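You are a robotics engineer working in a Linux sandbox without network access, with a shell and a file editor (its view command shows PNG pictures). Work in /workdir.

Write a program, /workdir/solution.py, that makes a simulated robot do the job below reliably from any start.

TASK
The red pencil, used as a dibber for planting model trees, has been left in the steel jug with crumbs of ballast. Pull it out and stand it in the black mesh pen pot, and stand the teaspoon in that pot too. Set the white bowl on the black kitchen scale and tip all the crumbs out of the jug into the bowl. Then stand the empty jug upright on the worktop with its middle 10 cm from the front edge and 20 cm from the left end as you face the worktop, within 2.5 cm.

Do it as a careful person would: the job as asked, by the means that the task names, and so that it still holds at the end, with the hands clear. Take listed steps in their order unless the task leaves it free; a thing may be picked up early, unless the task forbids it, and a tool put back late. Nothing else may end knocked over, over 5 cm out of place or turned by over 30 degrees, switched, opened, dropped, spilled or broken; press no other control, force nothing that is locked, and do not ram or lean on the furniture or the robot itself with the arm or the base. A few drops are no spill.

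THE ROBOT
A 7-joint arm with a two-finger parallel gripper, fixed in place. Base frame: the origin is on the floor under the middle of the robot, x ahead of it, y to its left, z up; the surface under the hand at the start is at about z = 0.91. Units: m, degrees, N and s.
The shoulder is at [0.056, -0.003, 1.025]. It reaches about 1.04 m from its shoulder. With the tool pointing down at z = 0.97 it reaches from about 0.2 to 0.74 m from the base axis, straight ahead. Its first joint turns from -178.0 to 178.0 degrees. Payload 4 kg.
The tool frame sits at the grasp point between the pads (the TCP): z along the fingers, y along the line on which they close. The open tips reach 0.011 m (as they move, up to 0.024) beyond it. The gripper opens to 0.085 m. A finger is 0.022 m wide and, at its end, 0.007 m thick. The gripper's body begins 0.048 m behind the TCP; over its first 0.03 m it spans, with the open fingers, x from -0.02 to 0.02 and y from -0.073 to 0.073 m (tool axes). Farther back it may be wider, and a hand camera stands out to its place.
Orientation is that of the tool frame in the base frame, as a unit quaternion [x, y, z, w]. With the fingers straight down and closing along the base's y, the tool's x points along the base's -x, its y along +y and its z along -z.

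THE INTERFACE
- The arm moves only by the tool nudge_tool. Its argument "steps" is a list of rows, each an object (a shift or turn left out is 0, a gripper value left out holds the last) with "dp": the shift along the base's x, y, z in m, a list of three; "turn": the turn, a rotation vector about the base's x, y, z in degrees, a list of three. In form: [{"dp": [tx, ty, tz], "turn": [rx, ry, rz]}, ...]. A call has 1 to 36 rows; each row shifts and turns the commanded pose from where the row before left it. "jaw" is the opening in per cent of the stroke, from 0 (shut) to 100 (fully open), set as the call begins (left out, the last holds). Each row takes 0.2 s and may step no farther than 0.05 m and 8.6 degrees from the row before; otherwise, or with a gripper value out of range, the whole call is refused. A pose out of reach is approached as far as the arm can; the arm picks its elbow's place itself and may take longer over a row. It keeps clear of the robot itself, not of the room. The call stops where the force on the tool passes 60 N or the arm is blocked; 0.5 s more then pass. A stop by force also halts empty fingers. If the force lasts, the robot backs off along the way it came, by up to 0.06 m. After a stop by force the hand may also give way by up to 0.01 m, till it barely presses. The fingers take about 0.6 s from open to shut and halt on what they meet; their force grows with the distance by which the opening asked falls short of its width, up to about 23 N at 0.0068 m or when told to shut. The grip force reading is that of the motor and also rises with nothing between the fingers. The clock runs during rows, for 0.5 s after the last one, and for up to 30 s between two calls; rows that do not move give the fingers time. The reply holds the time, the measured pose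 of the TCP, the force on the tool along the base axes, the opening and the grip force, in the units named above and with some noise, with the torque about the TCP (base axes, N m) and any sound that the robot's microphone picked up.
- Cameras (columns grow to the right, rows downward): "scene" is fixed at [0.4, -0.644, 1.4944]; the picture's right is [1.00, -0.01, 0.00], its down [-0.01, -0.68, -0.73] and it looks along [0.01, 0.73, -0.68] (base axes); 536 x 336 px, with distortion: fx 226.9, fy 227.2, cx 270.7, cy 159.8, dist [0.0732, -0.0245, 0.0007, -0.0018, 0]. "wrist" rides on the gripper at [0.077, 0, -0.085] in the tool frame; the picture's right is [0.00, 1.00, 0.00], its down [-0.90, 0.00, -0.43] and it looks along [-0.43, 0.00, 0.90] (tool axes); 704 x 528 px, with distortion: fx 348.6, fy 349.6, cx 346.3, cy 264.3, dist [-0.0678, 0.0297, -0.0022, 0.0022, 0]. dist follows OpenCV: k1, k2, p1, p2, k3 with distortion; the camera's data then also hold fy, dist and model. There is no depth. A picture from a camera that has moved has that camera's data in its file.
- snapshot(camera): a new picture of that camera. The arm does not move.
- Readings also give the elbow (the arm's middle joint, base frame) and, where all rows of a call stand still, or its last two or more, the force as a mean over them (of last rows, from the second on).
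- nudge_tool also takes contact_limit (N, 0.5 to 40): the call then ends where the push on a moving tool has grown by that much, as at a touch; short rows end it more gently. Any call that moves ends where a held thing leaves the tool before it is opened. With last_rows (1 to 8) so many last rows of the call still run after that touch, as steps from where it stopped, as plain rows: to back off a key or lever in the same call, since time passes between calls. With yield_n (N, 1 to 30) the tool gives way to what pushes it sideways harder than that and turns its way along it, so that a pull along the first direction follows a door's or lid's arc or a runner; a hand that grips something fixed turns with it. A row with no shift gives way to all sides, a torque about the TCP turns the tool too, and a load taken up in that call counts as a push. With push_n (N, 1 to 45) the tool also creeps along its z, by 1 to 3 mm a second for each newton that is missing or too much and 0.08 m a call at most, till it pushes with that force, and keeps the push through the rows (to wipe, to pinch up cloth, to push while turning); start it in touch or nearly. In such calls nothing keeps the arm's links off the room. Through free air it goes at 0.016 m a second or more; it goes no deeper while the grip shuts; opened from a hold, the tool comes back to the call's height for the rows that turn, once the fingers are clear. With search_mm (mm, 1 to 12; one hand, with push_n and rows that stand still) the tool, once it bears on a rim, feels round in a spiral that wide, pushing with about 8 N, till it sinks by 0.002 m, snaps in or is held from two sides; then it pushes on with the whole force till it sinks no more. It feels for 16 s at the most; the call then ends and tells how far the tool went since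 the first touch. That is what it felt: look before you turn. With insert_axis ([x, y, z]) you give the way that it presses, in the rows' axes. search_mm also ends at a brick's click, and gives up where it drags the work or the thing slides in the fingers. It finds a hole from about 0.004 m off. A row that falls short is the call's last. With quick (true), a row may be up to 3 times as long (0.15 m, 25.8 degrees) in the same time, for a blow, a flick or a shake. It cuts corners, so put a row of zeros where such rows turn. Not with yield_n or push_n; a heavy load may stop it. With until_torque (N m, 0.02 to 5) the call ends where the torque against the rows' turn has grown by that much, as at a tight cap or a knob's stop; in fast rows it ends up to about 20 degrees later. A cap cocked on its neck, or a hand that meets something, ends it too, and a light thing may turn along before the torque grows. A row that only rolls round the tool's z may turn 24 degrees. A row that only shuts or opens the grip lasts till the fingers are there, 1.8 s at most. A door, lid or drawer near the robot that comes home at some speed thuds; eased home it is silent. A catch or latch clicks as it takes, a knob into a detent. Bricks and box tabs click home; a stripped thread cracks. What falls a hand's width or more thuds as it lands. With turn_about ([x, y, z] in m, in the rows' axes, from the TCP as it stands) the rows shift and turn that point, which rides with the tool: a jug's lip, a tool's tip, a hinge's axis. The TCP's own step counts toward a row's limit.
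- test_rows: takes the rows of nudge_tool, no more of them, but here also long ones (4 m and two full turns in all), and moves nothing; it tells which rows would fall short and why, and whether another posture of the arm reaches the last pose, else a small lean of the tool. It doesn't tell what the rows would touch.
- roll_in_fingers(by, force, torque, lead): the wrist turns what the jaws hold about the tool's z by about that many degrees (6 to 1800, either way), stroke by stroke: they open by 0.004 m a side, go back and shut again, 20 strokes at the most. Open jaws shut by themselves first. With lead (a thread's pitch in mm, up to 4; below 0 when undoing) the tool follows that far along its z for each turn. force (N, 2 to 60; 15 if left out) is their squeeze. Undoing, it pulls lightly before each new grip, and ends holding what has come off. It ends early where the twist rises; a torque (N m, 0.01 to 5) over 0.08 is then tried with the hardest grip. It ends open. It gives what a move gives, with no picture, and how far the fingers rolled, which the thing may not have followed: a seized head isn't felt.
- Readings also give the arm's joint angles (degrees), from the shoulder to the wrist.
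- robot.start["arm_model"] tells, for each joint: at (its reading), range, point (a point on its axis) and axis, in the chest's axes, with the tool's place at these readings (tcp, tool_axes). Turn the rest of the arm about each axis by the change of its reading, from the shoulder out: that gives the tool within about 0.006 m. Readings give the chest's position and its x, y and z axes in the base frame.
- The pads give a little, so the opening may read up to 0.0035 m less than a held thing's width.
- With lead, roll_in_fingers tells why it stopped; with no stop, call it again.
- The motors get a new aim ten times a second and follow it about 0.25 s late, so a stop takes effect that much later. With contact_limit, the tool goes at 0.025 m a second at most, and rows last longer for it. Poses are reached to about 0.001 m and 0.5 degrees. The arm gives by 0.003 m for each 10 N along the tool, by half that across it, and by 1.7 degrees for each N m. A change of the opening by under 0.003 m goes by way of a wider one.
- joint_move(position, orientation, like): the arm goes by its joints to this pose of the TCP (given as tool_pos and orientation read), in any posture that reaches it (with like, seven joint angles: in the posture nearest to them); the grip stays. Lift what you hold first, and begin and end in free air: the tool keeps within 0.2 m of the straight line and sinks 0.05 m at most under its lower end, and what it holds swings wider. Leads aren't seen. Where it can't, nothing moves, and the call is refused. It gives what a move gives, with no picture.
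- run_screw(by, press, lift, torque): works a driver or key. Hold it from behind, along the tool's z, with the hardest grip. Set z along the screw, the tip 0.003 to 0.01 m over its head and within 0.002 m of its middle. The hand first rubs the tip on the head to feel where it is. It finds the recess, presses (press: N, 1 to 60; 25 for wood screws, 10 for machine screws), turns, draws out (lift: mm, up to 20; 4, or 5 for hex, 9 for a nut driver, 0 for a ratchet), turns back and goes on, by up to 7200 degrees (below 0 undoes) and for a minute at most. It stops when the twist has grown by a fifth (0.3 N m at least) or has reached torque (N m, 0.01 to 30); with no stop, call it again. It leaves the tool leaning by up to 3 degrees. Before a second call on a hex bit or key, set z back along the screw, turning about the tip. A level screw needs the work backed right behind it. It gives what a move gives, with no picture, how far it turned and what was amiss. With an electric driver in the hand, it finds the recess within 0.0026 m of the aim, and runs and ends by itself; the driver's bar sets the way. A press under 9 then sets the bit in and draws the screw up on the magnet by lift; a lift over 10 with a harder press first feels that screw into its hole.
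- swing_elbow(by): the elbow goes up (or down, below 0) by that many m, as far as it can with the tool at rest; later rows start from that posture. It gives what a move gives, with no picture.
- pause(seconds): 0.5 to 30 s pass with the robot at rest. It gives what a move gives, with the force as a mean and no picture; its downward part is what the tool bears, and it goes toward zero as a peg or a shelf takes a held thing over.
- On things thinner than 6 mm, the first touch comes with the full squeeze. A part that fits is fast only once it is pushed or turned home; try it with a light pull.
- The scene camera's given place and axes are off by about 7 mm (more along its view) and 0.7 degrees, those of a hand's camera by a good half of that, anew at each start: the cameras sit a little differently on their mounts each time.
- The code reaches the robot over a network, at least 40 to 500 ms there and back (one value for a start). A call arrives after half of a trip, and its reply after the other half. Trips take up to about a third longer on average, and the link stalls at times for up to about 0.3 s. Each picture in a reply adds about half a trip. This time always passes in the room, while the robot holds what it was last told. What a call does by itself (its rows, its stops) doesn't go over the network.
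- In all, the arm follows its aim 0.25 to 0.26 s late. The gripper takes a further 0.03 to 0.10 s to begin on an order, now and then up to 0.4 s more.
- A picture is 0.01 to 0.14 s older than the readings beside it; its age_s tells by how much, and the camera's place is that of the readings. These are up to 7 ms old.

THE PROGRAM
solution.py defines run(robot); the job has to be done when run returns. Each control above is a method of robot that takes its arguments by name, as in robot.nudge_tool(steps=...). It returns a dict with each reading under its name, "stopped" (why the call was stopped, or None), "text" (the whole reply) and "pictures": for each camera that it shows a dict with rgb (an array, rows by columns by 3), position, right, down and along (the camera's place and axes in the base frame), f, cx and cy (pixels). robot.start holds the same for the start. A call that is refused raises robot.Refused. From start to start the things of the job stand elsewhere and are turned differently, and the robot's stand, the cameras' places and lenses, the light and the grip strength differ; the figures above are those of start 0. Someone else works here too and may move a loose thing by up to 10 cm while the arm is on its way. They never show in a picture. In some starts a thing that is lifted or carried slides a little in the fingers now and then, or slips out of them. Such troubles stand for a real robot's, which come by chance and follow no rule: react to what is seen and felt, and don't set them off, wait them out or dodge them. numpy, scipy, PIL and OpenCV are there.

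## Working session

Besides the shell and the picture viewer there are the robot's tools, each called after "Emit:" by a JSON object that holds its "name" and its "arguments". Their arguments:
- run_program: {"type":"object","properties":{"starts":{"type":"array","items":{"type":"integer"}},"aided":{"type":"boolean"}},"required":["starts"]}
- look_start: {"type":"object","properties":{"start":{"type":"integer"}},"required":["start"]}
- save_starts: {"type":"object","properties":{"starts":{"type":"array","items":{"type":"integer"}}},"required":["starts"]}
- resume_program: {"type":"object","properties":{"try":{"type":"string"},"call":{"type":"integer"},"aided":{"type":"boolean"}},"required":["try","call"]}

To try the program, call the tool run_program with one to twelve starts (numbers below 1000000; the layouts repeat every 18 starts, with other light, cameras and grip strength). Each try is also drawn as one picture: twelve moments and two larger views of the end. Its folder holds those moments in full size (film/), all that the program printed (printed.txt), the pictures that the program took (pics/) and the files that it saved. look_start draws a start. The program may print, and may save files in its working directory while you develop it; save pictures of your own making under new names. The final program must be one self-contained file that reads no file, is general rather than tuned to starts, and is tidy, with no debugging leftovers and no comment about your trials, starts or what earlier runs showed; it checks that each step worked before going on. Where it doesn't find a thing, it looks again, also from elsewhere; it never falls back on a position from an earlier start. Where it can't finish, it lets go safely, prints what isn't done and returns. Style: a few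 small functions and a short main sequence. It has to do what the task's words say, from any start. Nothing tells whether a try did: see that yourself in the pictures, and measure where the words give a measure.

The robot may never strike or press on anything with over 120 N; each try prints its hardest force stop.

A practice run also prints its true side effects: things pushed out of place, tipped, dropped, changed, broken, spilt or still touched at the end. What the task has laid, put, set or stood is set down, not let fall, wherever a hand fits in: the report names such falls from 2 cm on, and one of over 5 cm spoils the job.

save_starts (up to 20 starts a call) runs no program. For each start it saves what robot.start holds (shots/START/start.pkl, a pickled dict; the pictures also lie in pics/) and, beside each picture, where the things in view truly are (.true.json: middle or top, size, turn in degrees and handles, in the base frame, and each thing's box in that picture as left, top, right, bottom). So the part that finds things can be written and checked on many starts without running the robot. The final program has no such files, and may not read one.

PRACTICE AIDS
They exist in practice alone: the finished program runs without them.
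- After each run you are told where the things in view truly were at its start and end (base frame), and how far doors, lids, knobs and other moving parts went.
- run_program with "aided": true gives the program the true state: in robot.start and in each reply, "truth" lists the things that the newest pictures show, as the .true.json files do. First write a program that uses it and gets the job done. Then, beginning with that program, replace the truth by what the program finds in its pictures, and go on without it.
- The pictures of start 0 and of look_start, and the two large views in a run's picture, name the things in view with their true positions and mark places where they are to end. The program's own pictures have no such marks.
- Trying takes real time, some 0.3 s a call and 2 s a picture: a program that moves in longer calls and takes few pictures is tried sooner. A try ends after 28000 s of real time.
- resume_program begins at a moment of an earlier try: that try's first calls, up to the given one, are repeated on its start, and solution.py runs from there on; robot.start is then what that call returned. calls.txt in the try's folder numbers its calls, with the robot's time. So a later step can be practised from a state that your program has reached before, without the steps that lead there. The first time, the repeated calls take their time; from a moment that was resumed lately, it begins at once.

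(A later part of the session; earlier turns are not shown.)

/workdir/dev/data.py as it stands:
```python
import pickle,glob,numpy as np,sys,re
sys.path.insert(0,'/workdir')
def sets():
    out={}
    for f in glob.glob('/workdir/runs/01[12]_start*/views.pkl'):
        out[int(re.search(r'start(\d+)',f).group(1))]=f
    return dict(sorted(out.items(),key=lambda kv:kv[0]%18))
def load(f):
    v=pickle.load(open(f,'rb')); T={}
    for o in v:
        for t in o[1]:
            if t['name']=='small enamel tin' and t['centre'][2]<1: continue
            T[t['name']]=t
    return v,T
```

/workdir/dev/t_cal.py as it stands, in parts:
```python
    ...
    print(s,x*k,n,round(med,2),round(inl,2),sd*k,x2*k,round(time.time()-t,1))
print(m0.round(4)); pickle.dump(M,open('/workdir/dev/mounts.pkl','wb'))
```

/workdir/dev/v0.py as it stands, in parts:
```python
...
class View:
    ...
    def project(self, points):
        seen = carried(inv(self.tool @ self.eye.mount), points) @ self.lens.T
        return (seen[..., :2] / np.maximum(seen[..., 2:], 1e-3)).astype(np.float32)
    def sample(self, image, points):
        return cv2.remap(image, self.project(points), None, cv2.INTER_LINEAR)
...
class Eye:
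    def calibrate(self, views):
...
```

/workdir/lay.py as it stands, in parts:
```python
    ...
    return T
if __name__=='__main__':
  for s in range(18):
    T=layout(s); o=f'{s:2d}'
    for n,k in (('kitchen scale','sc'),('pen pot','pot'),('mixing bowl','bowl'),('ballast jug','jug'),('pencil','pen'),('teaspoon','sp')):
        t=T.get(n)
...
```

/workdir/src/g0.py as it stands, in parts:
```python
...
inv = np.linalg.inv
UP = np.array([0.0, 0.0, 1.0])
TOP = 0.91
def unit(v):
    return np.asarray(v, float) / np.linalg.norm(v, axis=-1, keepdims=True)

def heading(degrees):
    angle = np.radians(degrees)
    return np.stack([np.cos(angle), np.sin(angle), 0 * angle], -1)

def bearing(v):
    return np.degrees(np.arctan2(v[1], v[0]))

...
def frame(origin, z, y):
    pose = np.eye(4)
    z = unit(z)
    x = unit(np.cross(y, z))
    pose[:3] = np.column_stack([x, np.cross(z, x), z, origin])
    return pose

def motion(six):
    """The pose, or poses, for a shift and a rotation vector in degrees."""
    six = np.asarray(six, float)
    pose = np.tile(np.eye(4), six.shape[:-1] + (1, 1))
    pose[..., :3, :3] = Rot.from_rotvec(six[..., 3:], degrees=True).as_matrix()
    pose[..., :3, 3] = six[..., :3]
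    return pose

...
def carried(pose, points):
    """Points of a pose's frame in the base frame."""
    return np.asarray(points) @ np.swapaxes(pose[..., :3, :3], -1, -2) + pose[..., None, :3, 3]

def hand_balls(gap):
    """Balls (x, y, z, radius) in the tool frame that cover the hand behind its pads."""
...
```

```bash
cd /workdir/dev && python - <<'E'
from data import *
exec(open('/workdir/dev/v0.py').read())
np.set_printoptions(precision=2,suppress=True,linewidth=200)
for s in (18,17,19):
    v,T=load(sets()[s])
    for o in v:
        p=o[0]; m=inv(o[3])@frame(p['position'],p['along'],p['down'])
        print(s,m[:3,3]*1e3,Rot.from_matrix(m[:3,:3]).as_euler('ZXY',degrees=True),p['age_s'],o[3][:3,3]*1e3,p['position']*1e3)
E
head -c 1500 ../runs/012_start18/calls.txt
```

```text
18 [ 76.4   1.  -84.4] [ 90.08 -25.59   0.04] 0.039 [ 362.2 -101.4 1228.9] [ 285.8 -100.4 1313.3]
18 [ 76.27  -1.78 -84.7 ] [ 90.09 -25.42  -0.01] 0.038 [ 409.3 -513.4 1186.8] [ 420.7 -518.6 1300.1]
18 [ 76.52  -0.18 -84.07] [ 90.07 -25.4   -0.14] 0.029 [ 507.4 -274.7 1187.1] [ 520.3 -278.1 1300. ]
18 [ 76.43  -0.72 -83.66] [ 90.03 -25.51  -0.  ] 0.048 [ 397.2  -48.3 1207.7] [ 410.8  -48.3 1320.2]
18 [ 76.79  -1.1  -84.07] [ 90.   -25.32   0.05] 0.03 [ 516.7  147.9 1186.5] [ 529.6  150.8 1299.6]
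18 [ 77.29  -0.48 -83.53] [ 90.06 -25.49  -0.05] 0.03 [ 437.   355.9 1187. ] [ 450.   362.  1299.9]
18 [ 76.93  -1.16 -83.55] [ 89.94 -25.46  -0.04] 0.022 [ 676.   262.9 1159.1] [ 697.9  271.7 1270.2]
17 [ 76.6   -0.97 -84.3 ] [ 89.93 -25.49   0.  ] 0.04 [ 346.7 -145.8 1228.9] [ 270.1 -146.6 1313.2]
17 [ 77.48   0.43 -83.77] [ 90.07 -25.55   0.04] 0.047 [ 408.  -513.6 1186.9] [ 420.  -521.5 1300.1]
17 [ 77.33   1.64 -83.94] [ 90.03 -25.6   -0.07] 0.031 [ 507.5 -275.8 1186.8] [ 520.3 -281.  1300.1]
17 [ 77.55   1.08 -83.88] [ 90.   -25.81  -0.21] 0.04 [ 396.6  -49.8 1207.3] [ 410.4  -51.1 1320.7]
17 [ 77.18   1.48 -84.49] [ 89.99 -25.43   0.06] 0.031 [ 516.6  147.2 1186.8] [ 530.5  147.3 1300.4]
17 [ 76.9    0.54 -84.41] [ 90.06 -25.49   0.05] 0.032 [ 437.4  354.1 1186.4] [ 450.9  358.5 1299.7]
17 [ 77.03   0.93 -84.26] [ 89.91 -25.61  -0.01] 0.024 [ 502.1  202.2 1159. ] [ 524.3  208.7 1270.8]
17 [ 76.81   0.69 -84.35] [ 90.   -25.56  -0.02] 0.028 [ 460.1  323.1 1136.4] [ 454.1  320.4 1250.3]
19 [ 76.8   0.8 -84.3] [ 90.01 -25.53  -0.06] 0.049 [ 343.4 -153.6 1228.9] [ 266.6 -152.8 1313.2]
19 [ 76.34  -1.14 -84.33] [ 89.97 -25.48   0.01] 0.021 [ 408.8 -512.9 1186.6] [ 420.6 -518.6 1299.6]
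19 [ 76.73  -0.63 -84.05] [ 89.54 -25.39  -0.19] 0.033 [ 507.3 -274.4 1186.4] [ 520.5 -277.4 1299.4]
19 [ 76.42  -0.9  -84.53] [ 90.03 -25.45   0.08] 0.021 [ 396.9  -48.3 1207.2] [ 410.   -48.3 1320.4]
19 [ 76.63  -0.58 -84.3 ] [ 90.01 -25.4   -0.02] 0.047 [ 517.1  148.9 1186.5] [ 530.5  151.7 1299.6]
19 [ 76.69  -1.15 -83.7 ] [ 89.97 -25.46   0.05] 0.048 [ 437.   356.  1186.9] [ 449.3  362.  1299.6]
19 [ 76.85  -0.88 -84.08] [ 90.06 -25.45  -0.02] 0.026 [ 665.2  188.8 1157.8] [ 687.2  197.9 1269.2]
1 2.1 s nudge_tool
2 5.6 s joint_move
3 8.9 s joint_move
4 12.7 s joint_move
5 16.5 s joint_move
6 16.9 s snapshot
7 19.1 s joint_move
8 20.9 s joint_move
9 21.2 s snapshot
10 23.5 s joint_move
11 26.0 s joint_move
12 26.3 s snapshot
13 28.6 s joint_move
14 31.1 s joint_move
15 31.5 s snapshot
16 33.6 s joint_move
17 35.8 s joint_move
18 36.2 s snapshot
19 38.8 s joint_move
20 41.6 s joint_move
21 42.0 s snapshot
```

```bash
cd /workdir/dev && cat > t_cal2.py <<'E'
import time
from data import *
exec(open('/workdir/dev/v0.py').read())
np.set_printoptions(precision=2,suppress=True,linewidth=200)
M={}; ims=[]
for s,f in sets().items():
    v,T=load(f); eye=Eye(); p=v[0][0]
    m=inv(v[0][3])@frame(p['position'],p['along'],p['down']); m[:3,3]=[0.0767,0,-0.0843]
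    m0=eye.given=eye.mount=m
    views=[View(o[0],o[3],o[2],eye) for o in v]
    x,n,med,inl,sd=eye.calibrate(views); k=[1e3]*3+[1]*3
    M[s]=(m0,eye.mount)
    y,z=np.meshgrid(np.arange(-0.015,0.015,1e-4),np.arange(0.032,0.002,-1e-4)); X=np.dstack([y*0+0.011,y,z])
    im=np.min([w.sample(w.rgb,carried(w.tool,X)) for w in views[1:]],0)[...,::-1].clip(0,255).astype(np.uint8).copy()
    cv2.line(im,(150,0),(150,300),(0,255,0)); cv2.line(im,(0,80),(300,80),(0,255,0)); cv2.putText(im,str(s),(5,20),0,0.7,(0,255,255),2); ims.append(im[:200])
    print(s,x*k,n,round(med,2),round(inl,2),sd*k, 'bias',np.mean([(w.tool-w.t0)[:3,3] for w in views],0)*1e3)
pickle.dump(M,open('/workdir/dev/mounts.pkl','wb'))
cv2.imwrite('/tmp/a.png',np.vstack([np.hstack(ims[i:i+6]) for i in range(0,18,6)]))
E
python t_cal2.py
```

```text
18 [ 1.05 -1.54 -7.43 -0.12  0.3  -0.06] 1872 0.3 0.73 [0.04 0.04 0.02 0.   0.   0.  ] bias [ 0.53  1.03 -0.28]
19 [ 0.8  -6.77  0.29 -0.68 -0.05  0.35] 1442 0.34 0.64 [0.05 0.05 0.02 0.   0.   0.  ] bias [ 0.12  0.72 -0.16]
20 [ 1.59 -3.69  5.    0.12 -0.12  0.13] 1789 0.22 0.73 [0.04 0.04 0.02 0.   0.   0.  ] bias [-0.99  0.35 -0.08]
21 [ 0.18 -2.61  2.89  0.37  0.23 -0.26] 1792 0.32 0.6 [0.04 0.05 0.02 0.01 0.   0.  ] bias [ 0.26 -0.37  0.05]
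22 [-2.2   1.75 -0.73  0.19  0.38 -0.23] 1456 0.43 0.59 [0.05 0.05 0.02 0.01 0.   0.  ] bias [ 0.61  0.25 -0.15]
23 [ 1.98  0.28  5.93 -0.17  0.23 -0.1 ] 1474 0.29 0.7 [0.04 0.04 0.02 0.   0.   0.  ] bias [-0.54  0.48 -0.08]
6 [-0.3   1.8  -2.26 -0.   -0.06 -0.07] 1861 0.25 0.75 [0.05 0.05 0.02 0.   0.   0.  ] bias [ 0.29  0.97 -0.08]
25 [-1.05  4.36  1.98 -0.03  0.04  0.04] 1362 0.28 0.7 [0.05 0.05 0.02 0.   0.   0.  ] bias [-0.63  0.38  0.05]
8 [ 2.09 -1.1   7.3  -0.35  0.17 -0.2 ] 2045 0.26 0.7 [0.04 0.04 0.02 0.   0.   0.  ] bias [0.02 1.08 0.02]
27 [ 1.21 -1.64 -3.03 -0.01  0.15  0.01] 1855 0.49 0.57 [0.05 0.06 0.02 0.01 0.   0.  ] bias [ 0.59 -1.08 -0.06]
10 [-0.64 -1.67  0.9   0.42  0.03  0.03] 2173 0.24 0.7 [0.04 0.04 0.02 0.   0.   0.  ] bias [-0.92 -0.08 -0.22]
11 [-0.63 -1.53  2.73  0.07 -0.07 -0.12] 1929 0.27 0.75 [0.04 0.03 0.02 0.   0.   0.  ] bias [-0.62 -0.5   0.08]
12 [ 3.09  1.13  3.5  -0.21  0.15 -0.2 ] 2052 0.29 0.71 [0.04 0.04 0.02 0.   0.   0.  ] bias [ 0.63 -0.55  0.03]
31 [-0.19  1.82  5.49  0.12 -0.08  0.67] 1842 0.27 0.69 [0.04 0.04 0.02 0.   0.   0.  ] bias [ 0.65 -1.12  0.04]
32 [ 3.28  2.89  6.6  -0.12  0.06 -0.03] 1397 0.24 0.69 [0.05 0.05 0.03 0.   0.   0.  ] bias [-0.7  -0.6  -0.18]
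33 [ 1.24  0.93 -3.92  0.27  0.24 -0.21] 1663 0.3 0.67 [0.04 0.04 0.03 0.   0.   0.  ] bias [0.66 0.09 0.08]
34 [ 0.15 -2.05  2.29  0.29  0.08 -0.03] 1423 0.25 0.67 [0.05 0.04 0.03 0.   0.   0.  ] bias [-0.56  0.31  0.  ]
17 [ 0.91 -2.    3.01 -0.08  0.1   0.09] 1900 0.45 0.6 [0.04 0.05 0.02 0.   0.   0.  ] bias [ 0.29 -0.86  0.16]
```

View /tmp/a.png

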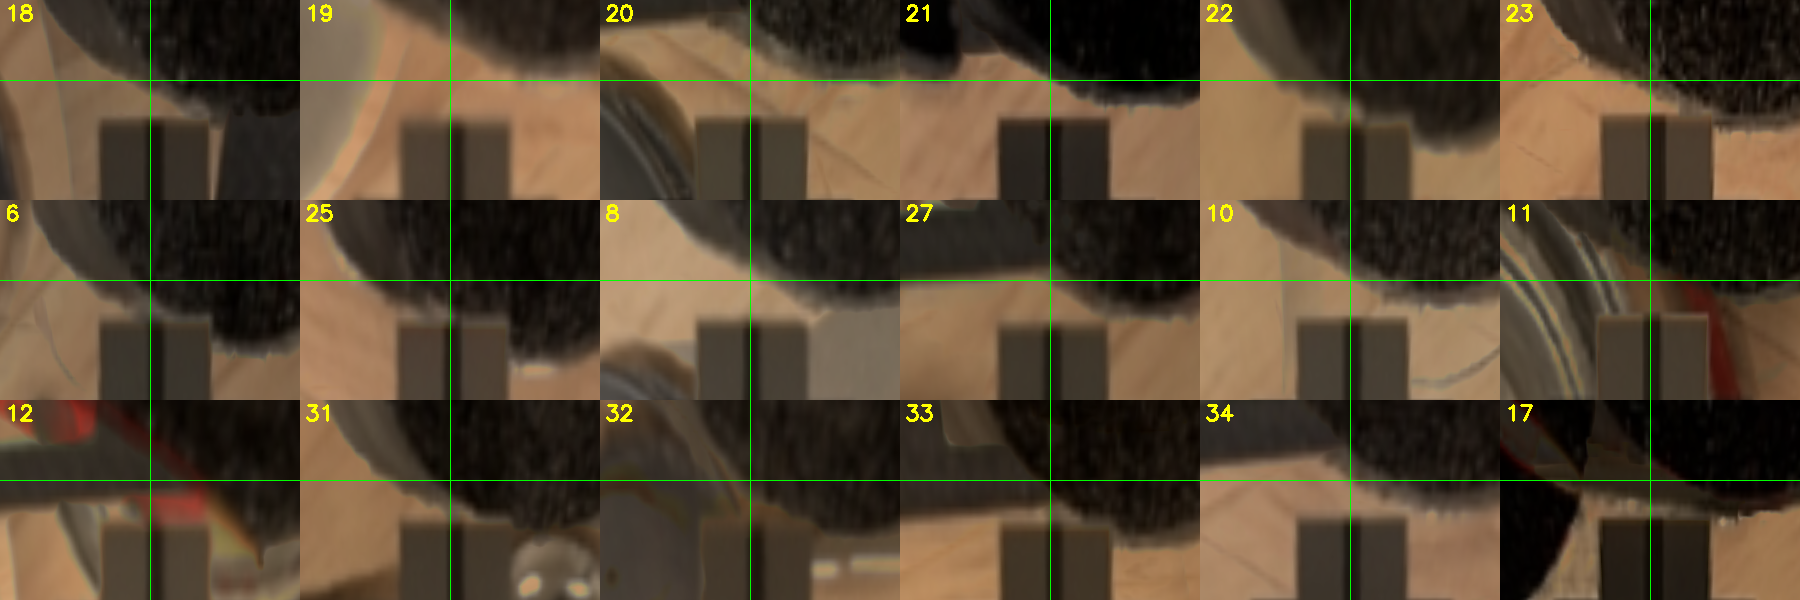

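```bash
cd /workdir/dev && cat > t_shape.py <<'E'
from data import *
exec(open('/workdir/dev/v0.py').read())
M=pickle.load(open('mounts.pkl','rb'))
def allviews():
    for s,f in sets().items():
        v,T=load(f); eye=Eye(); eye.given,eye.mount=M[s]
        yield s,[View(o[0],o[3],o[2],eye) for o in v],T
A=list(allviews())
def avg(name,z,half,res,off=0,sel=lambda s:True,yaw=None):
    acc=[];x,y=np.meshgrid(np.arange(-half[0],half[0],res),np.arange(half[1],-half[1],-res))
    for s,views,T in A:
        if name not in T or not sel(s): continue
        t=T[name]; a=t['yaw'] if yaw is None else yaw; c=np.array(t['centre'])+off*heading(a); c[2]=TOP; P=frame(c,UP,heading(a+90))
        X=carried(P,np.dstack([x,y,x*0+z]))
        for w in views[1:]:
            uv=w.project(carried(P,[[0,0,z]]))[0]
            if 120<uv[0]<584 and 60<uv[1]<255: acc.append(w.sample(w.rgb,X))
    im=np.mean(acc,0)[...,::-1].clip(0,255).astype(np.uint8).copy(); ov=im.copy()
    for g in np.arange(-20,21):
        c=(0,255,0) if g%5==0 else (255,255,0)
        i=int(round((g*0.01+half[0])/res)); cv2.line(ov,(i,0),(i,2000),c,1); i=int(round((g*0.01+half[1])/res)); cv2.line(ov,(0,i),(2000,i),c,1)
    im=cv2.addWeighted(im,0.8,ov,0.2,0); cv2.putText(im,f'{name} {z} n{len(acc)}',(5,20),0,0.6,(0,255,255),1); return im
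if __name__=='__main__':
  ok=lambda s:s%18 not in(6,9,10,12,17)
  r1=np.hstack([avg('ballast jug',z,(0.1,0.06),1/3000,-0.021,ok) for z in (0.104,0.112,0.115)])
  r2=np.hstack([avg('teaspoon',z,(0.075,0.025),1/6000) for z in (0.003,0.010)])
  r3=np.hstack([avg('pencil',z,(0.1,0.02),1/4500,0,ok) for z in (0.004,0.006)])
  r4=np.hstack([avg('pen pot',0.098,(0.06,0.06),1/3000,yaw=0),avg('pen pot',0.003,(0.06,0.06),1/3000,yaw=0),avg('small enamel tin',0.143,(0.06,0.06),1/3000,yaw=0),avg('mixing bowl',0.067,(0.09,0.09),1/2000,yaw=0),avg('kitchen scale',0.018,(0.12,0.12),1/1500,yaw=0)])
  cv2.imwrite('/tmp/a.png',np.vstack([r[:,:1800] for r in (r1,r2,r3,r4)]))
E
python t_shape.py
```

```text
(no output)
```

View /tmp/a.png

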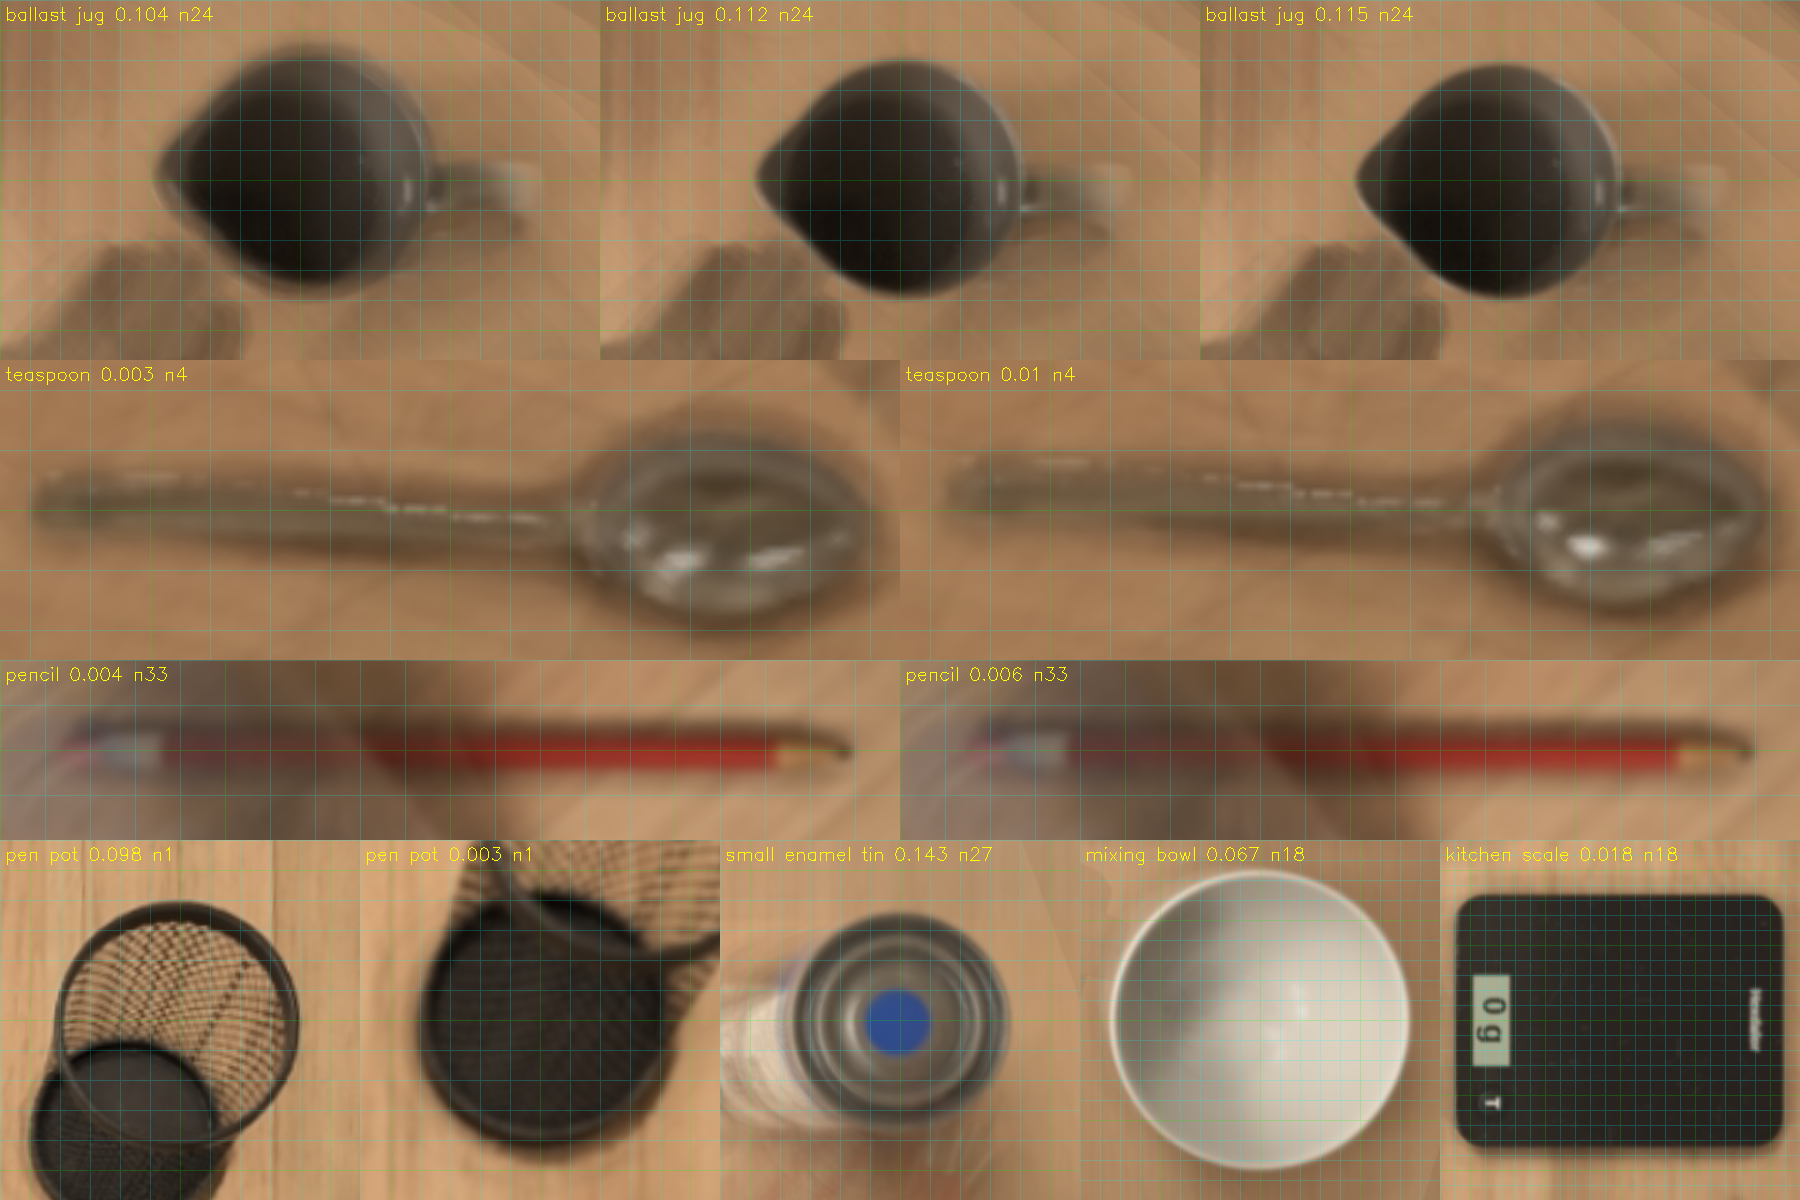

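```bash
cd /workdir && cat > src/p0.py <<'E'

# ---------------------------------------------------------------- the things

def ring(radius, z, count=48):
    return heading(np.linspace(0, 360, count + 1)) * np.reshape(radius, (-1, 1)) + z * UP

def line(*corners):
    return np.vstack([np.linspace(a, b, int(np.linalg.norm(np.subtract(b, a)) / 0.005) + 1, endpoint=False)
                      for a, b in zip(corners, corners[1:])] + [corners[-1]])

def mirrored(curve):
    return [curve, curve * [1, -1, 1]]

class Thing:
    """A thing's outline curves, spots of known colour and upright posts (x, y, radius, height), in its own frame."""

    def __init__(self, name, curves, spots, posts=(), yaws=(0,)):
        self.name, self.spots, self.posts, self.yaws = name, spots, posts, yaws
        self.points = np.vstack([(c[1:] + c[:-1]) / 2 for c in curves])
        self.tangents = unit(np.vstack([np.diff(c, axis=0) for c in curves]))

SPOUTED = 0.0385 + 0.009 * np.exp(-np.linspace(-10, 10, 49) ** 2)
JUG = Thing('jug', [ring(SPOUTED, 0.115), *mirrored(line((0.046, 0.007, 0.103), (0.072, 0.007, 0.103)))],
            {'steel': np.vstack([ring(0.03, 0.115, 12), line((-0.042, 0, 0.115), (-0.036, 0, 0.115))])},
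            [(0, 0, 0.041, 0.116), (0, 0, 0.048, 0.06), (-0.036, 0, 0.012, 0.116), (0.055, 0, 0.012, 0.104),
             (0.078, 0, 0.013, 0.102)], range(0, 360, 15))
POT = Thing('pen pot', [ring(0.039, 0.097), ring(0.036, 0.004, 24)],
            {'dark': np.vstack([ring(0.038, 0.096, 24), ring(0.025, 0.003, 12)])}, [(0, 0, 0.04, 0.098)])
BOWL = Thing('bowl', [ring(0.0745, 0.067)], {'pale': ring(0.066, 0.067, 16)}, [(0, 0, 0.075, 0.068)])
SCALE = Thing('scale', [*mirrored(line((-0.09, 0.085, 0.016), (0.09, 0.085, 0.016))),
                        line((-0.11, -0.065, 0.016), (-0.11, 0.065, 0.016)), line((0.11, -0.065, 0.016), (0.11, 0.065, 0.016)),
                        line((-0.073, -0.03, 0.018), (-0.073, 0.03, 0.018))],
              {'dark': ring(0.062, 0.018, 16), 'pale': line((-0.093, -0.025, 0.018), (-0.093, 0.025, 0.018))},
              [(x, y, 0.055, 0.021) for x in (-0.06, 0, 0.06) for y in (-0.035, 0.035)], range(0, 360, 5))
SPOON = Thing('teaspoon', [ring(0.0225, 0, 24) * [1, 0.62, 1] + [0.047, 0, 0.011],
                           *mirrored(line((-0.068, 0.0045, 0.002), (0.018, 0.0025, 0.013)))],
              {'steel': line((-0.06, 0, 0.003), (0.02, 0, 0.013), (0.06, 0, 0.008)), 'bare': ring(0.03, 0, 12)[2:-2] + [0.045, 0, 0] * np.ones(3)},
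              yaws=range(0, 360, 4))
TINS = Thing('tins', [ring(0.036, 0.143), ring(0.011, 0.143, 12)], {'blue': ring(0.006, 0.143, 6)}, [(0, 0, 0.038, 0.144)])
GLASS = Thing('glass', [ring(0.039, 0.105)], {}, [(0, 0, 0.041, 0.107)])
BOX = Thing('box', [*mirrored(line((-0.065, 0.049, 0.064), (0.065, 0.049, 0.064))), line((0.085, -0.03, 0.064), (0.085, 0.03, 0.064)),
                    line((-0.085, -0.03, 0.064), (-0.085, 0.03, 0.064))], {'red': ring(0.035, 0.066, 12)},
            [(x, 0, 0.056, 0.068) for x in (-0.04, 0, 0.04)], range(0, 180, 10))
CORNER = Thing('worktop corner', [line((0, -0.4, 0), (0, 0, 0), (0.3, 0, 0))],
               {'wood': line((0.015, -0.3, 0), (0.015, -0.015, 0), (0.2, -0.015, 0)),
                'bare floor': line((-0.015, -0.3, 0), (-0.015, 0.015, 0), (0.2, 0.015, 0))})

# ---------------------------------------------------------------- seeing

def colours(rgb):
    """Where a picture, in colours relative to the worktop's, shows each kind of surface."""
    r, g, b = np.moveaxis(rgb + 0.02, -1, 0)
    wood = (b < 1.2 * r) & (b > 0.6 * r) & (g > 0.8 * r) & (g > 0.35)
    kinds = {'wood': wood, 'bare': wood, 'bare floor': ~wood, 'dark': g < 0.55, 'pale': (b > 0.9) & (b > 1.25 * r), 'blue': b > 3 * r,
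             'steel': (g < 1.1) & ((b > 1.12 * r) | (g < 0.5)), 'red': (g < 0.65 * r) & (r > 0.25)}
    return {kind: np.float32(mask) for kind, mask in kinds.items()}

def edges(rgb, faint=0.03):
    """Edge directions as doubled angles (cos, sin); the length nears 1 at a clear edge."""
    dx, dy = (cv2.Sobel(cv2.GaussianBlur(rgb, None, 0.6), cv2.CV_32F, *d) / 8 for d in ((1, 0), (0, 1)))
    xx, yy, xy = (dx * dx).mean(-1), (dy * dy).mean(-1), (dx * dy).mean(-1)
    strength = np.sqrt(xx + yy) + 1e-6
    return np.dstack([yy - xx, -2 * xy]) / (strength * (strength + faint) + faint ** 2)[..., None]

def plane(z, step):
    x, y = np.meshgrid(np.arange(0.25, 1.0, step), np.arange(-0.85, 0.7, step))
    return np.dstack([x, y, np.full_like(x, z)])

class View:
    """A picture of the hand camera with the pose of the tool that took it."""

    def __init__(self, picture, tool, gap, mount, wood):
        self.lens = np.array([[picture['f'], 0, picture['cx']], [0, picture['fy'], picture['cy']], [0, 0, 1]])
        self.rgb = cv2.undistort(np.float32(picture['rgb'] / wood), self.lens, np.array(picture['dist']))
        self.tool, self.mount = tool, mount
        self.clear = np.pad(np.ones(np.subtract(self.rgb.shape[:2], 8), np.float32), 4)
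        for x, y, z, radius in np.vstack([hand_balls(gap)[[0, 1, 2, 3, 5, 6, 7, 8, 10]], [(0, y, 0.013, 0.009) for y in (-gap / 2 - 0.003, gap / 2 + 0.003)]]):
            seen = carried(inv(mount), [(x, y, z)])[0] @ self.lens.T
            cv2.circle(self.clear, np.int32(seen[:2] / seen[2]), int(1.15 * picture['f'] * radius / seen[2]), 0, -1)
        self.colours, self.edges = colours(self.rgb), edges(self.rgb)

    def project(self, points):
        seen = carried(inv(self.tool @ self.mount), points) @ self.lens.T
        return np.float32(seen[..., :2] / np.maximum(seen[..., 2:], 1e-3))

    def sample(self, image, points):
        return cv2.remap(image, self.project(points), None, cv2.INTER_LINEAR)

def match(thing, views, poses, blur):
    """How well each pose explains the views, from 0 to 1."""
    points, ahead = carried(poses, thing.points), carried(poses, thing.points + 0.001 * thing.tangents)
    total, weight = 0, 0.2 * len(thing.points)
    for view in views:
        along = view.project(ahead) - view.project(points)
        angle = 2 * np.arctan2(along[..., 1], along[..., 0])
        edge, clear = view.sample(cv2.GaussianBlur(view.edges, None, blur), points), view.sample(view.clear, points)
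        total = total + (clear * (edge[..., 0] * np.cos(angle) + edge[..., 1] * np.sin(angle))).sum(1)
        weight = weight + clear.sum(1)
    score = total / weight
    for kind, spots in thing.spots.items():
        points = carried(poses, spots)
        hits = sum(view.sample(view.colours[kind] * view.clear, points).sum(1) for view in views)
        score *= np.minimum(1, (hits + 0.5) / (0.7 * sum(view.sample(view.clear, points).sum(1) for view in views) + 1))
    return score

def refine(thing, views, pose, spread):
    """The best pose near a guess, by ever finer random steps; spread is per shift and turn in its own frame."""
    rng = np.random.default_rng(0)
    for size in 0.6 ** np.arange(7):
        poses = pose @ motion(rng.normal(size=(120, 6)) * np.linspace(0, size, 120)[:, None] * spread)
        scores = match(thing, views, poses, 0.6 + 1.5 * size)
        pose = poses[scores.argmax()]
    return scores.max(), pose

def candidates(thing, views, floor):
    """Upright poses at which the thing's outline fits the edges of a map made from the views."""
    step, level = 0.002, np.median(thing.points[:, 2])
    grid = plane(floor + level, step)
    clear = [cv2.erode(view.sample(view.clear, grid), np.ones((5, 5)))[..., None] for view in views]
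    field = sum(edges(view.sample(view.rgb, grid), 0.05) * mask for view, mask in zip(views, clear)) / (sum(clear) + 0.3)
    field = cv2.GaussianBlur(field, None, 1)
    flat = abs(thing.points[:, 2] - level) < 0.02
    half, maps = int(np.linalg.norm(thing.points, axis=1).max() / step) + 1, []
    for yaw in thing.yaws:
        columns, rows = np.int32(carried(motion([0, 0, 0, 0, 0, yaw]), thing.points[flat])[:, :2] / step + half + 0.5).T
        angle = 2 * np.radians(bearing(thing.tangents[flat].T) + yaw)
        kernels = np.zeros((2, 2 * half + 1, 2 * half + 1), np.float32)
        kernels[:, rows, columns] = np.cos(angle), np.sin(angle)
        maps.append(sum(cv2.filter2D(field[..., i], -1, kernels[i], borderType=cv2.BORDER_CONSTANT) for i in (0, 1)))
    best, turn = np.max(maps, 0), np.take(thing.yaws, np.argmax(maps, 0))
    peaks = (best == cv2.dilate(best, np.ones((5, 5)))) & (best > 0.35 * best.max())
    order = np.argsort(-best[peaks])[:300]
    return motion(np.column_stack([grid[peaks] - level * UP, turn[peaks][:, None] * UP])[order])

def search(thing, views, floor=TOP, allowed=lambda places: True):
    poses = candidates(thing, views, floor)
    scores = match(thing, views, poses, 2) * allowed(poses[:, :3, 3])
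    spread = [0.004, 0.004, 0, 0, 0, 5 * (len(thing.yaws) > 1)]
    return sorted((refine(thing, views, poses[i], spread) for i in np.argsort(-scores)[:4]), key=lambda found: -found[0])
E
cat > dev/common.py <<'E'
from data import *
import time
exec(open('/workdir/src/g0.py').read()); exec(open('/workdir/src/p0.py').read())
np.set_printoptions(precision=1,suppress=True,linewidth=200)
M=pickle.load(open('/workdir/dev/mounts.pkl','rb'))
def getviews(s):
    v,T=load(sets()[s]); m0,m=M[s]
    a=np.vstack([o[0]['rgb'][::4,::4].reshape(-1,3) for o in v]).astype(float)
    wood=np.median(a[(a[:,0]>1.45*a[:,2])&(a[:,0]<2.3*a[:,2])&(a[:,1]>0.68*a[:,0])&(a[:,0]>70)],0)
    return [View(o[0],frame(o[0]['position'],o[0]['along'],o[0]['down'])@inv(m0),o[2],m,wood) for o in v],T
def show(view,items=()):
    im=np.uint8(np.clip(view.rgb*[165,126,90],0,255))[...,::-1].copy(); im[view.clear<0.5]+=np.uint8([40,0,0])
    for pts in items:
        for p in view.project(pts): 
            if abs(p).max()<2000: cv2.circle(im,np.int32(p*16),16,(0,255,0),-1,cv2.LINE_AA,4)
    return im
NAMES={'jug':'ballast jug','pen pot':'pen pot','bowl':'mixing bowl','scale':'kitchen scale','teaspoon':'teaspoon','tins':'small enamel tin','box':'lid'}
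def true_pose(thing,T):
    if thing.name=='worktop corner':
        c=T['kitchen scale']['centre']; return c[0]-0.213+0.0,c[1]+0.55,0
    t=T.get(NAMES.get(thing.name))
    if t is None: return None
    c=np.array(t['centre'])-(0.021*heading(t['yaw']) if thing.name=='jug' else 0)
    return c[0],c[1],t['yaw']+(90 if thing.name=='scale' else 0)
E
cat > dev/t_find.py <<'E'
from common import *
from multiprocessing import Pool
cv2.setNumThreads(1)
things=[globals()[n] for n in sys.argv[1:]]
def one(s):
    views,T=getviews(s); o=f'{s:2d}'
    for th in things:
        t=time.time(); r=search(th,views[:6]); sc,P=r[0]; tp=true_pose(th,T)
        other=[a for a,Q in r if np.linalg.norm((Q-P)[:2,3])>0.02]
        e=np.r_[(P[:2,3]-tp[:2])*1e3,(bearing(P[:3,0])-tp[2]+180)%360-180] if tp else np.r_[P[:2,3]*1e3,0]
        o+=f' | {th.name[:4]} {sc:.2f}/{max(other+[0]):.2f} {e[0]:+5.1f} {e[1]:+5.1f}'+(f' {e[2]:+3.0f}' if len(th.yaws)>1 else '')
    return o+f' {time.time()-t:.1f}s'
with Pool(2) as p: print('\n'.join(p.map(one,list(sets()))))
E
cd dev && time python t_find.py JUG POT BOWL SCALE SPOON TINS GLASS BOX CORNER
```

```text
18 | jug 0.49/0.29  +1.5  +0.5  -1 | pen  0.37/0.15  +2.3  +0.3 | bowl 0.71/0.00  +0.3  +1.4 | scal 0.65/0.01  +0.8  +1.3  +0 | teas 0.31/0.28 +204.9 +842.4 +65 | tins 0.56/0.01  +0.3  +1.1 | glas 0.44/0.35 +417.9 +35.7 | box 0.43/0.20  +3.0  +0.7 +180 | work 0.52/0.43  -5.1  -0.2 2.1s
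19 | jug 0.48/0.27  +0.8  -0.3  -2 | pen  0.46/0.11  +1.6  +1.0 | bowl 0.64/0.00  +1.6  -0.4 | scal 0.66/0.02  +0.2  +0.3  +0 | teas 0.28/0.23 +222.4 +565.4 +132 | tins 0.53/0.02  +0.4  +0.0 | glas 0.42/0.29 +471.6 +155.2 | box 0.47/0.00  +1.6  +0.1 -180 | work 0.29/0.24  -6.1  -0.5 2.1s
20 | jug 0.46/0.26  -0.9  +0.3  -2 | pen  0.44/0.14  +0.0  +2.0 | bowl 0.69/0.00  -1.5  +0.7 | scal 0.63/0.01  -1.4  +0.9  +0 | teas 0.37/0.30 +254.9 +818.4 +155 | tins 0.56/0.00  -1.0  +0.4 | glas 0.36/0.31 +495.0 +203.7 | box 0.45/0.00  +0.1  +0.8 +180 | work 0.55/0.46  -7.7  -1.0 2.3s
21 | jug 0.50/0.31  -0.2  -0.6  -1 | pen  0.40/0.31  -1.4  -1.8 | bowl 0.68/0.00  -0.3  -0.3 | scal 0.62/0.01  -0.2  -0.6  -0 | teas 0.62/0.37  -0.1  +0.1  +1 | tins 0.56/0.02  +0.3  -1.2 | glas 0.39/0.32 +380.8 +199.2 | box 0.48/0.29  +1.5  -0.3 +180 | work 0.51/0.47  -6.8  -1.8 2.2s
22 | jug 0.45/0.34  +1.1  -0.9  -1 | pen  0.35/0.09  -1.0  -1.2 | bowl 0.66/0.00  +2.1  -1.3 | scal 0.65/0.01  +0.2  -0.2  -0 | teas 0.37/0.31 +543.6 +707.1 -52 | tins 0.54/0.01  +0.4  -0.5 | glas 0.32/0.31 +837.5 +412.7 | box 0.49/0.30  +1.3  -1.2 -180 | work 0.35/0.21  -6.4  -2.2 2.1s
23 | jug 0.54/0.28  -0.1  -0.1  -1 | pen  0.43/0.18  +1.5  +0.3 | bowl 0.71/0.00  +0.3  -0.5 | scal 0.67/0.00  -0.5  +0.2  +0 | teas 0.29/0.29 +163.3 +938.0 -14 | tins 0.54/0.01  +0.2  -0.1 | glas 0.50/0.35 +418.5 +121.0 | box 0.50/0.00  +1.9  -0.3 -180 | work 0.27/0.25  -6.3  -1.4 2.2s
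 6 | jug 0.44/0.28  +0.3  +0.7  -1 | pen  0.36/0.17  +1.2  -1.6 | bowl 0.64/0.00  +0.2  +0.9 | scal 0.52/0.01  +1.6  +1.1  +0 | teas 0.28/0.28 +557.3 +263.1 +60 | tins 0.51/0.03  +1.0  -0.2 | glas 0.38/0.32 +399.6 +173.0 | box 0.50/0.31  +2.2  +1.3 +180 | work 0.47/0.36  -5.2  -0.8 2.2s
25 | jug 0.48/0.28  -0.4  +0.2  -2 | pen  0.40/0.10  +1.0  -0.4 | bowl 0.66/0.00  +1.0  +0.6 | scal 0.68/0.01  -0.8  +0.5  +0 | teas 0.43/0.41 +508.8 +592.3 +136 | tins 0.55/0.01  -1.0  +0.7 | glas 0.41/0.35 +440.5 +161.2 | box 0.44/0.22  +0.7  +0.1 +180 | work 0.47/0.33  -7.6  -0.9 2.8s
 8 | jug 0.45/0.26  +0.3  +0.9  -1 | pen  0.44/0.09  +1.2  +2.4 | bowl 0.64/0.00  -0.4  +1.8 | scal 0.67/0.08  -0.1  +1.6  -0 | teas 0.30/0.27  +3.7 +444.0 +116 | tins 0.54/0.01  -0.1  +0.7 | glas 0.42/0.29 +488.9 +193.1 | box 0.43/0.27 +904.7 -98.8  +0 | work 0.53/0.37  -7.3  +0.2 2.2s
27 | jug 0.46/0.30  +0.1  -1.4  -1 | pen  0.40/0.12  +1.7  -1.7 | bowl 0.71/0.00  -0.5  -1.2 | scal 0.62/0.01  -0.0  -1.3  -0 | teas 0.31/0.30  +4.2  +2.2  -4 | tins 0.52/0.01  +0.6  -2.0 | glas 0.44/0.32 +426.5 +152.9 | box 0.53/0.27  +1.7  -1.8 +180 | work 0.49/0.44  -5.9  -2.9 2.1s
10 | jug 0.41/0.27  -0.4  -0.3  -2 | pen  0.37/0.13  +1.0  -0.5 | bowl 0.68/0.00  +0.4  -0.5 | scal 0.65/0.17  -0.8  +0.1  -0 | teas 0.36/0.31  -0.3  -0.6  -0 | tins 0.54/0.01  -0.7  -0.7 | glas 0.33/0.32 +684.1 -500.8 | box 0.49/0.31 +869.2 -100.2  +0 | work 0.48/0.35  -7.0  -1.4 2.4s
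11 | jug 0.52/0.27  -0.4  -1.1  -2 | pen  0.41/0.17  -0.1  -2.0 | bowl 0.70/0.00  -1.3  -0.7 | scal 0.69/0.01  -1.0  -0.5  -0 | teas 0.31/0.28 -90.3 +663.2 -58 | tins 0.54/0.01  -0.4  -0.9 | glas 0.41/0.36 +487.9 +112.5 | box 0.50/0.00  +0.9  -1.2 -180 | work 0.34/0.21  -7.5  -1.8 2.2s
12 | jug 0.42/0.27  +0.2  -1.0  -2 | pen  0.36/0.10  +1.9  +0.1 | bowl 0.67/0.00  -0.2  -0.2 | scal 0.60/0.01  +0.7  -0.7  -0 | teas 0.33/0.31 +459.3 +777.4  -4 | tins 0.43/0.02  -0.9  -0.4 | glas 0.42/0.33 +369.4 +28.5 | box 0.46/0.29  +1.5  -1.2 +180 | work 0.26/0.23  -5.8  -2.6 2.2s
31 | jug 0.45/0.28  +1.2  -1.9  -2 | pen  0.42/0.14  -0.4  -1.3 | bowl 0.62/0.00  +2.9  -2.0 | scal 0.63/0.01  +0.8  -1.4  +0 | teas 0.35/0.26 +227.8 +856.1 +172 | tins 0.54/0.01  +0.5  -1.2 | glas 0.33/0.32 +490.0 +146.6 | box 0.44/0.15  +2.4  -2.0 +180 | work 0.40/0.33  -5.1  -2.8 2.1s
32 | jug 0.42/0.26  +0.1  -1.5  -2 | pen  0.44/0.11  +0.7  -0.2 | bowl 0.65/0.00  -1.2  -1.2 | scal 0.66/0.01  -0.8  -0.9  -0 | teas 0.34/0.32 +52.1 +579.3 +29 | tins 0.57/0.01  -0.8  -0.9 | glas 0.35/0.32 +520.4 +184.5 | box 0.39/0.21  +0.6  -0.4 +180 | work 0.48/0.23  -7.3  -2.5 1.6s
33 | jug 0.48/0.33  +0.5  -0.8  -1 | pen  0.35/0.25  +1.5  +2.2 | bowl 0.65/0.00  +1.2  -1.0 | scal 0.54/0.02  +1.4  -0.5  -0 | teas 0.32/0.27 +250.1 +544.0 -42 | tins 0.58/0.03  +1.2  -1.2 | glas 0.50/0.46 +642.2 -538.7 | box 0.48/0.30  +2.2  -1.0 +180 | work 0.24/0.21  +4.3 -647.2 2.0s
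34 | jug 0.46/0.24  -0.5  +0.1  -2 | pen  0.41/0.23  +1.4  -0.3 | bowl 0.64/0.00  +1.1  +0.1 | scal 0.61/0.01  -0.5  +0.5  -0 | teas 0.35/0.34  -1.7  -2.0  -1 | tins 0.56/0.01  +0.0  -0.4 | glas 0.50/0.41 +641.4 -489.3 | box 0.46/0.29  +1.0  +0.7 +180 | work 0.46/0.36  -6.5  -1.3 2.0s
17 | jug 0.50/0.26  +0.1  -1.0  -1 | pen  0.44/0.33  +2.0  -0.1 | bowl 0.75/0.00  -0.5  -0.8 | scal 0.61/0.04  -0.3  -1.0  -0 | teas 0.47/0.31  -0.1  -1.4  +1 | tins 0.58/0.01  +0.5  -1.3 | glas 0.55/0.34 +390.0 +98.5 | box 0.56/0.26  +1.8  -1.4 +180 | work 0.24/0.22  -6.9 -645.0 1.8s
real	3m32.089s
user	6m7.391s
sys	0m9.469s
```

```bash
cd /workdir/dev && cat > t_sp.py <<'E'
from common import *
ims=[]
for s in sets():
    views,T=getviews(s)
    if 'teaspoon' not in T: continue
    t=T['teaspoon']; P=motion([*t['centre'][:2],TOP,0,0,t['yaw']])
    x,y=np.meshgrid(np.arange(-0.085,0.085,0.0006),np.arange(0.025,-0.025,-0.0006)); X=carried(P,np.dstack([x,y,x*0+0.007]))
    vs=sorted(views,key=lambda w:-w.sample(w.clear,X).mean())[:2]
    row=[]
    for w in vs:
        im=np.uint8(np.clip(w.sample(w.rgb,X)*[165,126,90],0,255))[...,::-1].copy(); im[w.sample(w.clear,X)<0.5]+=np.uint8([40,0,0])
        cv2.putText(im,f'{s} {match(SPOON,[w],P[None],1)[0]:.2f}',(3,12),0,0.45,(0,255,255),1); row.append(im)
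    m=np.dstack([vs[0].sample(vs[0].colours[k],X) for k in ('steel','wood','dark')]); row.append(np.uint8(m*200))
    ims.append(np.hstack(row))
ims+=[ims[0]*0]*(len(ims)%2)
cv2.imwrite('/tmp/a.png',np.vstack([np.hstack(ims[i:i+2]) for i in range(0,len(ims),2)]))
E
python t_sp.py
```

```text
(no output)
```

View /tmp/a.png

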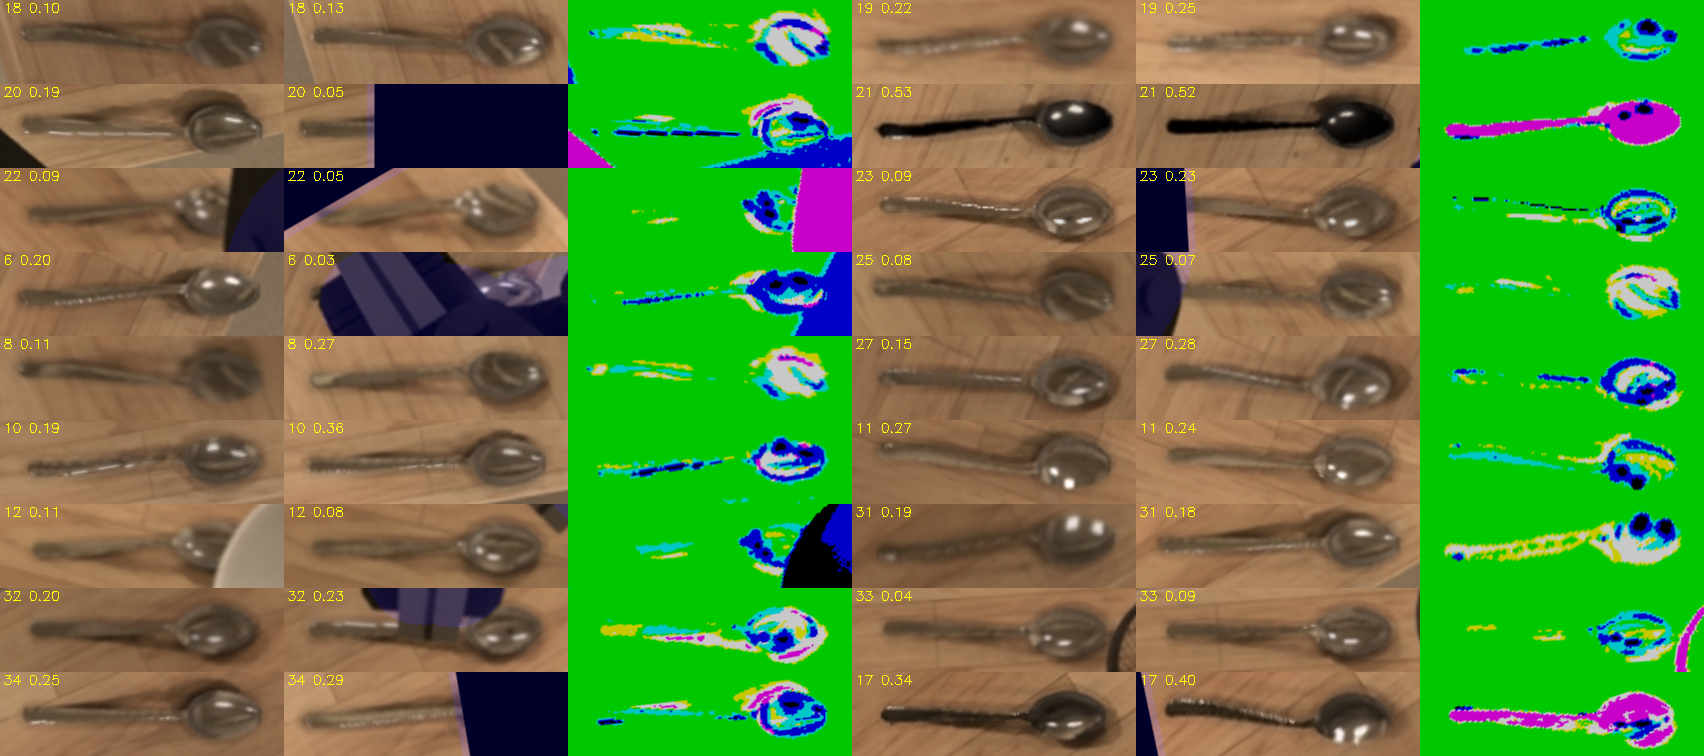

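```bash
cd /workdir/dev && python - <<'E'
s=open('t_sp.py').read()
s=s.replace("vs=sorted(views,key=lambda w:-w.sample(w.clear,X).mean())[:2]","vs=sorted(views,key=lambda w:-w.sample(w.clear,X).mean())[:1]")
a=s.index("    m=np.dstack"); b=s.index("    ims.append")
s=s[:a]+"""    r,g,b=np.moveaxis(w.sample(cv2.GaussianBlur(w.rgb,None,0.7),X),-1,0)
    for f in (np.log((g+0.1)/(r+0.1))*8+0.3, np.log((g+b+0.2)/(2*r+0.2))*4+0.3): row.append(np.repeat(np.uint8(np.clip(f,0,1)*255)[...,None],3,2))
"""+s[b:]
open('t_sp2.py','w').write(s)
E
python t_sp2.py
```

```text
(no output)
```

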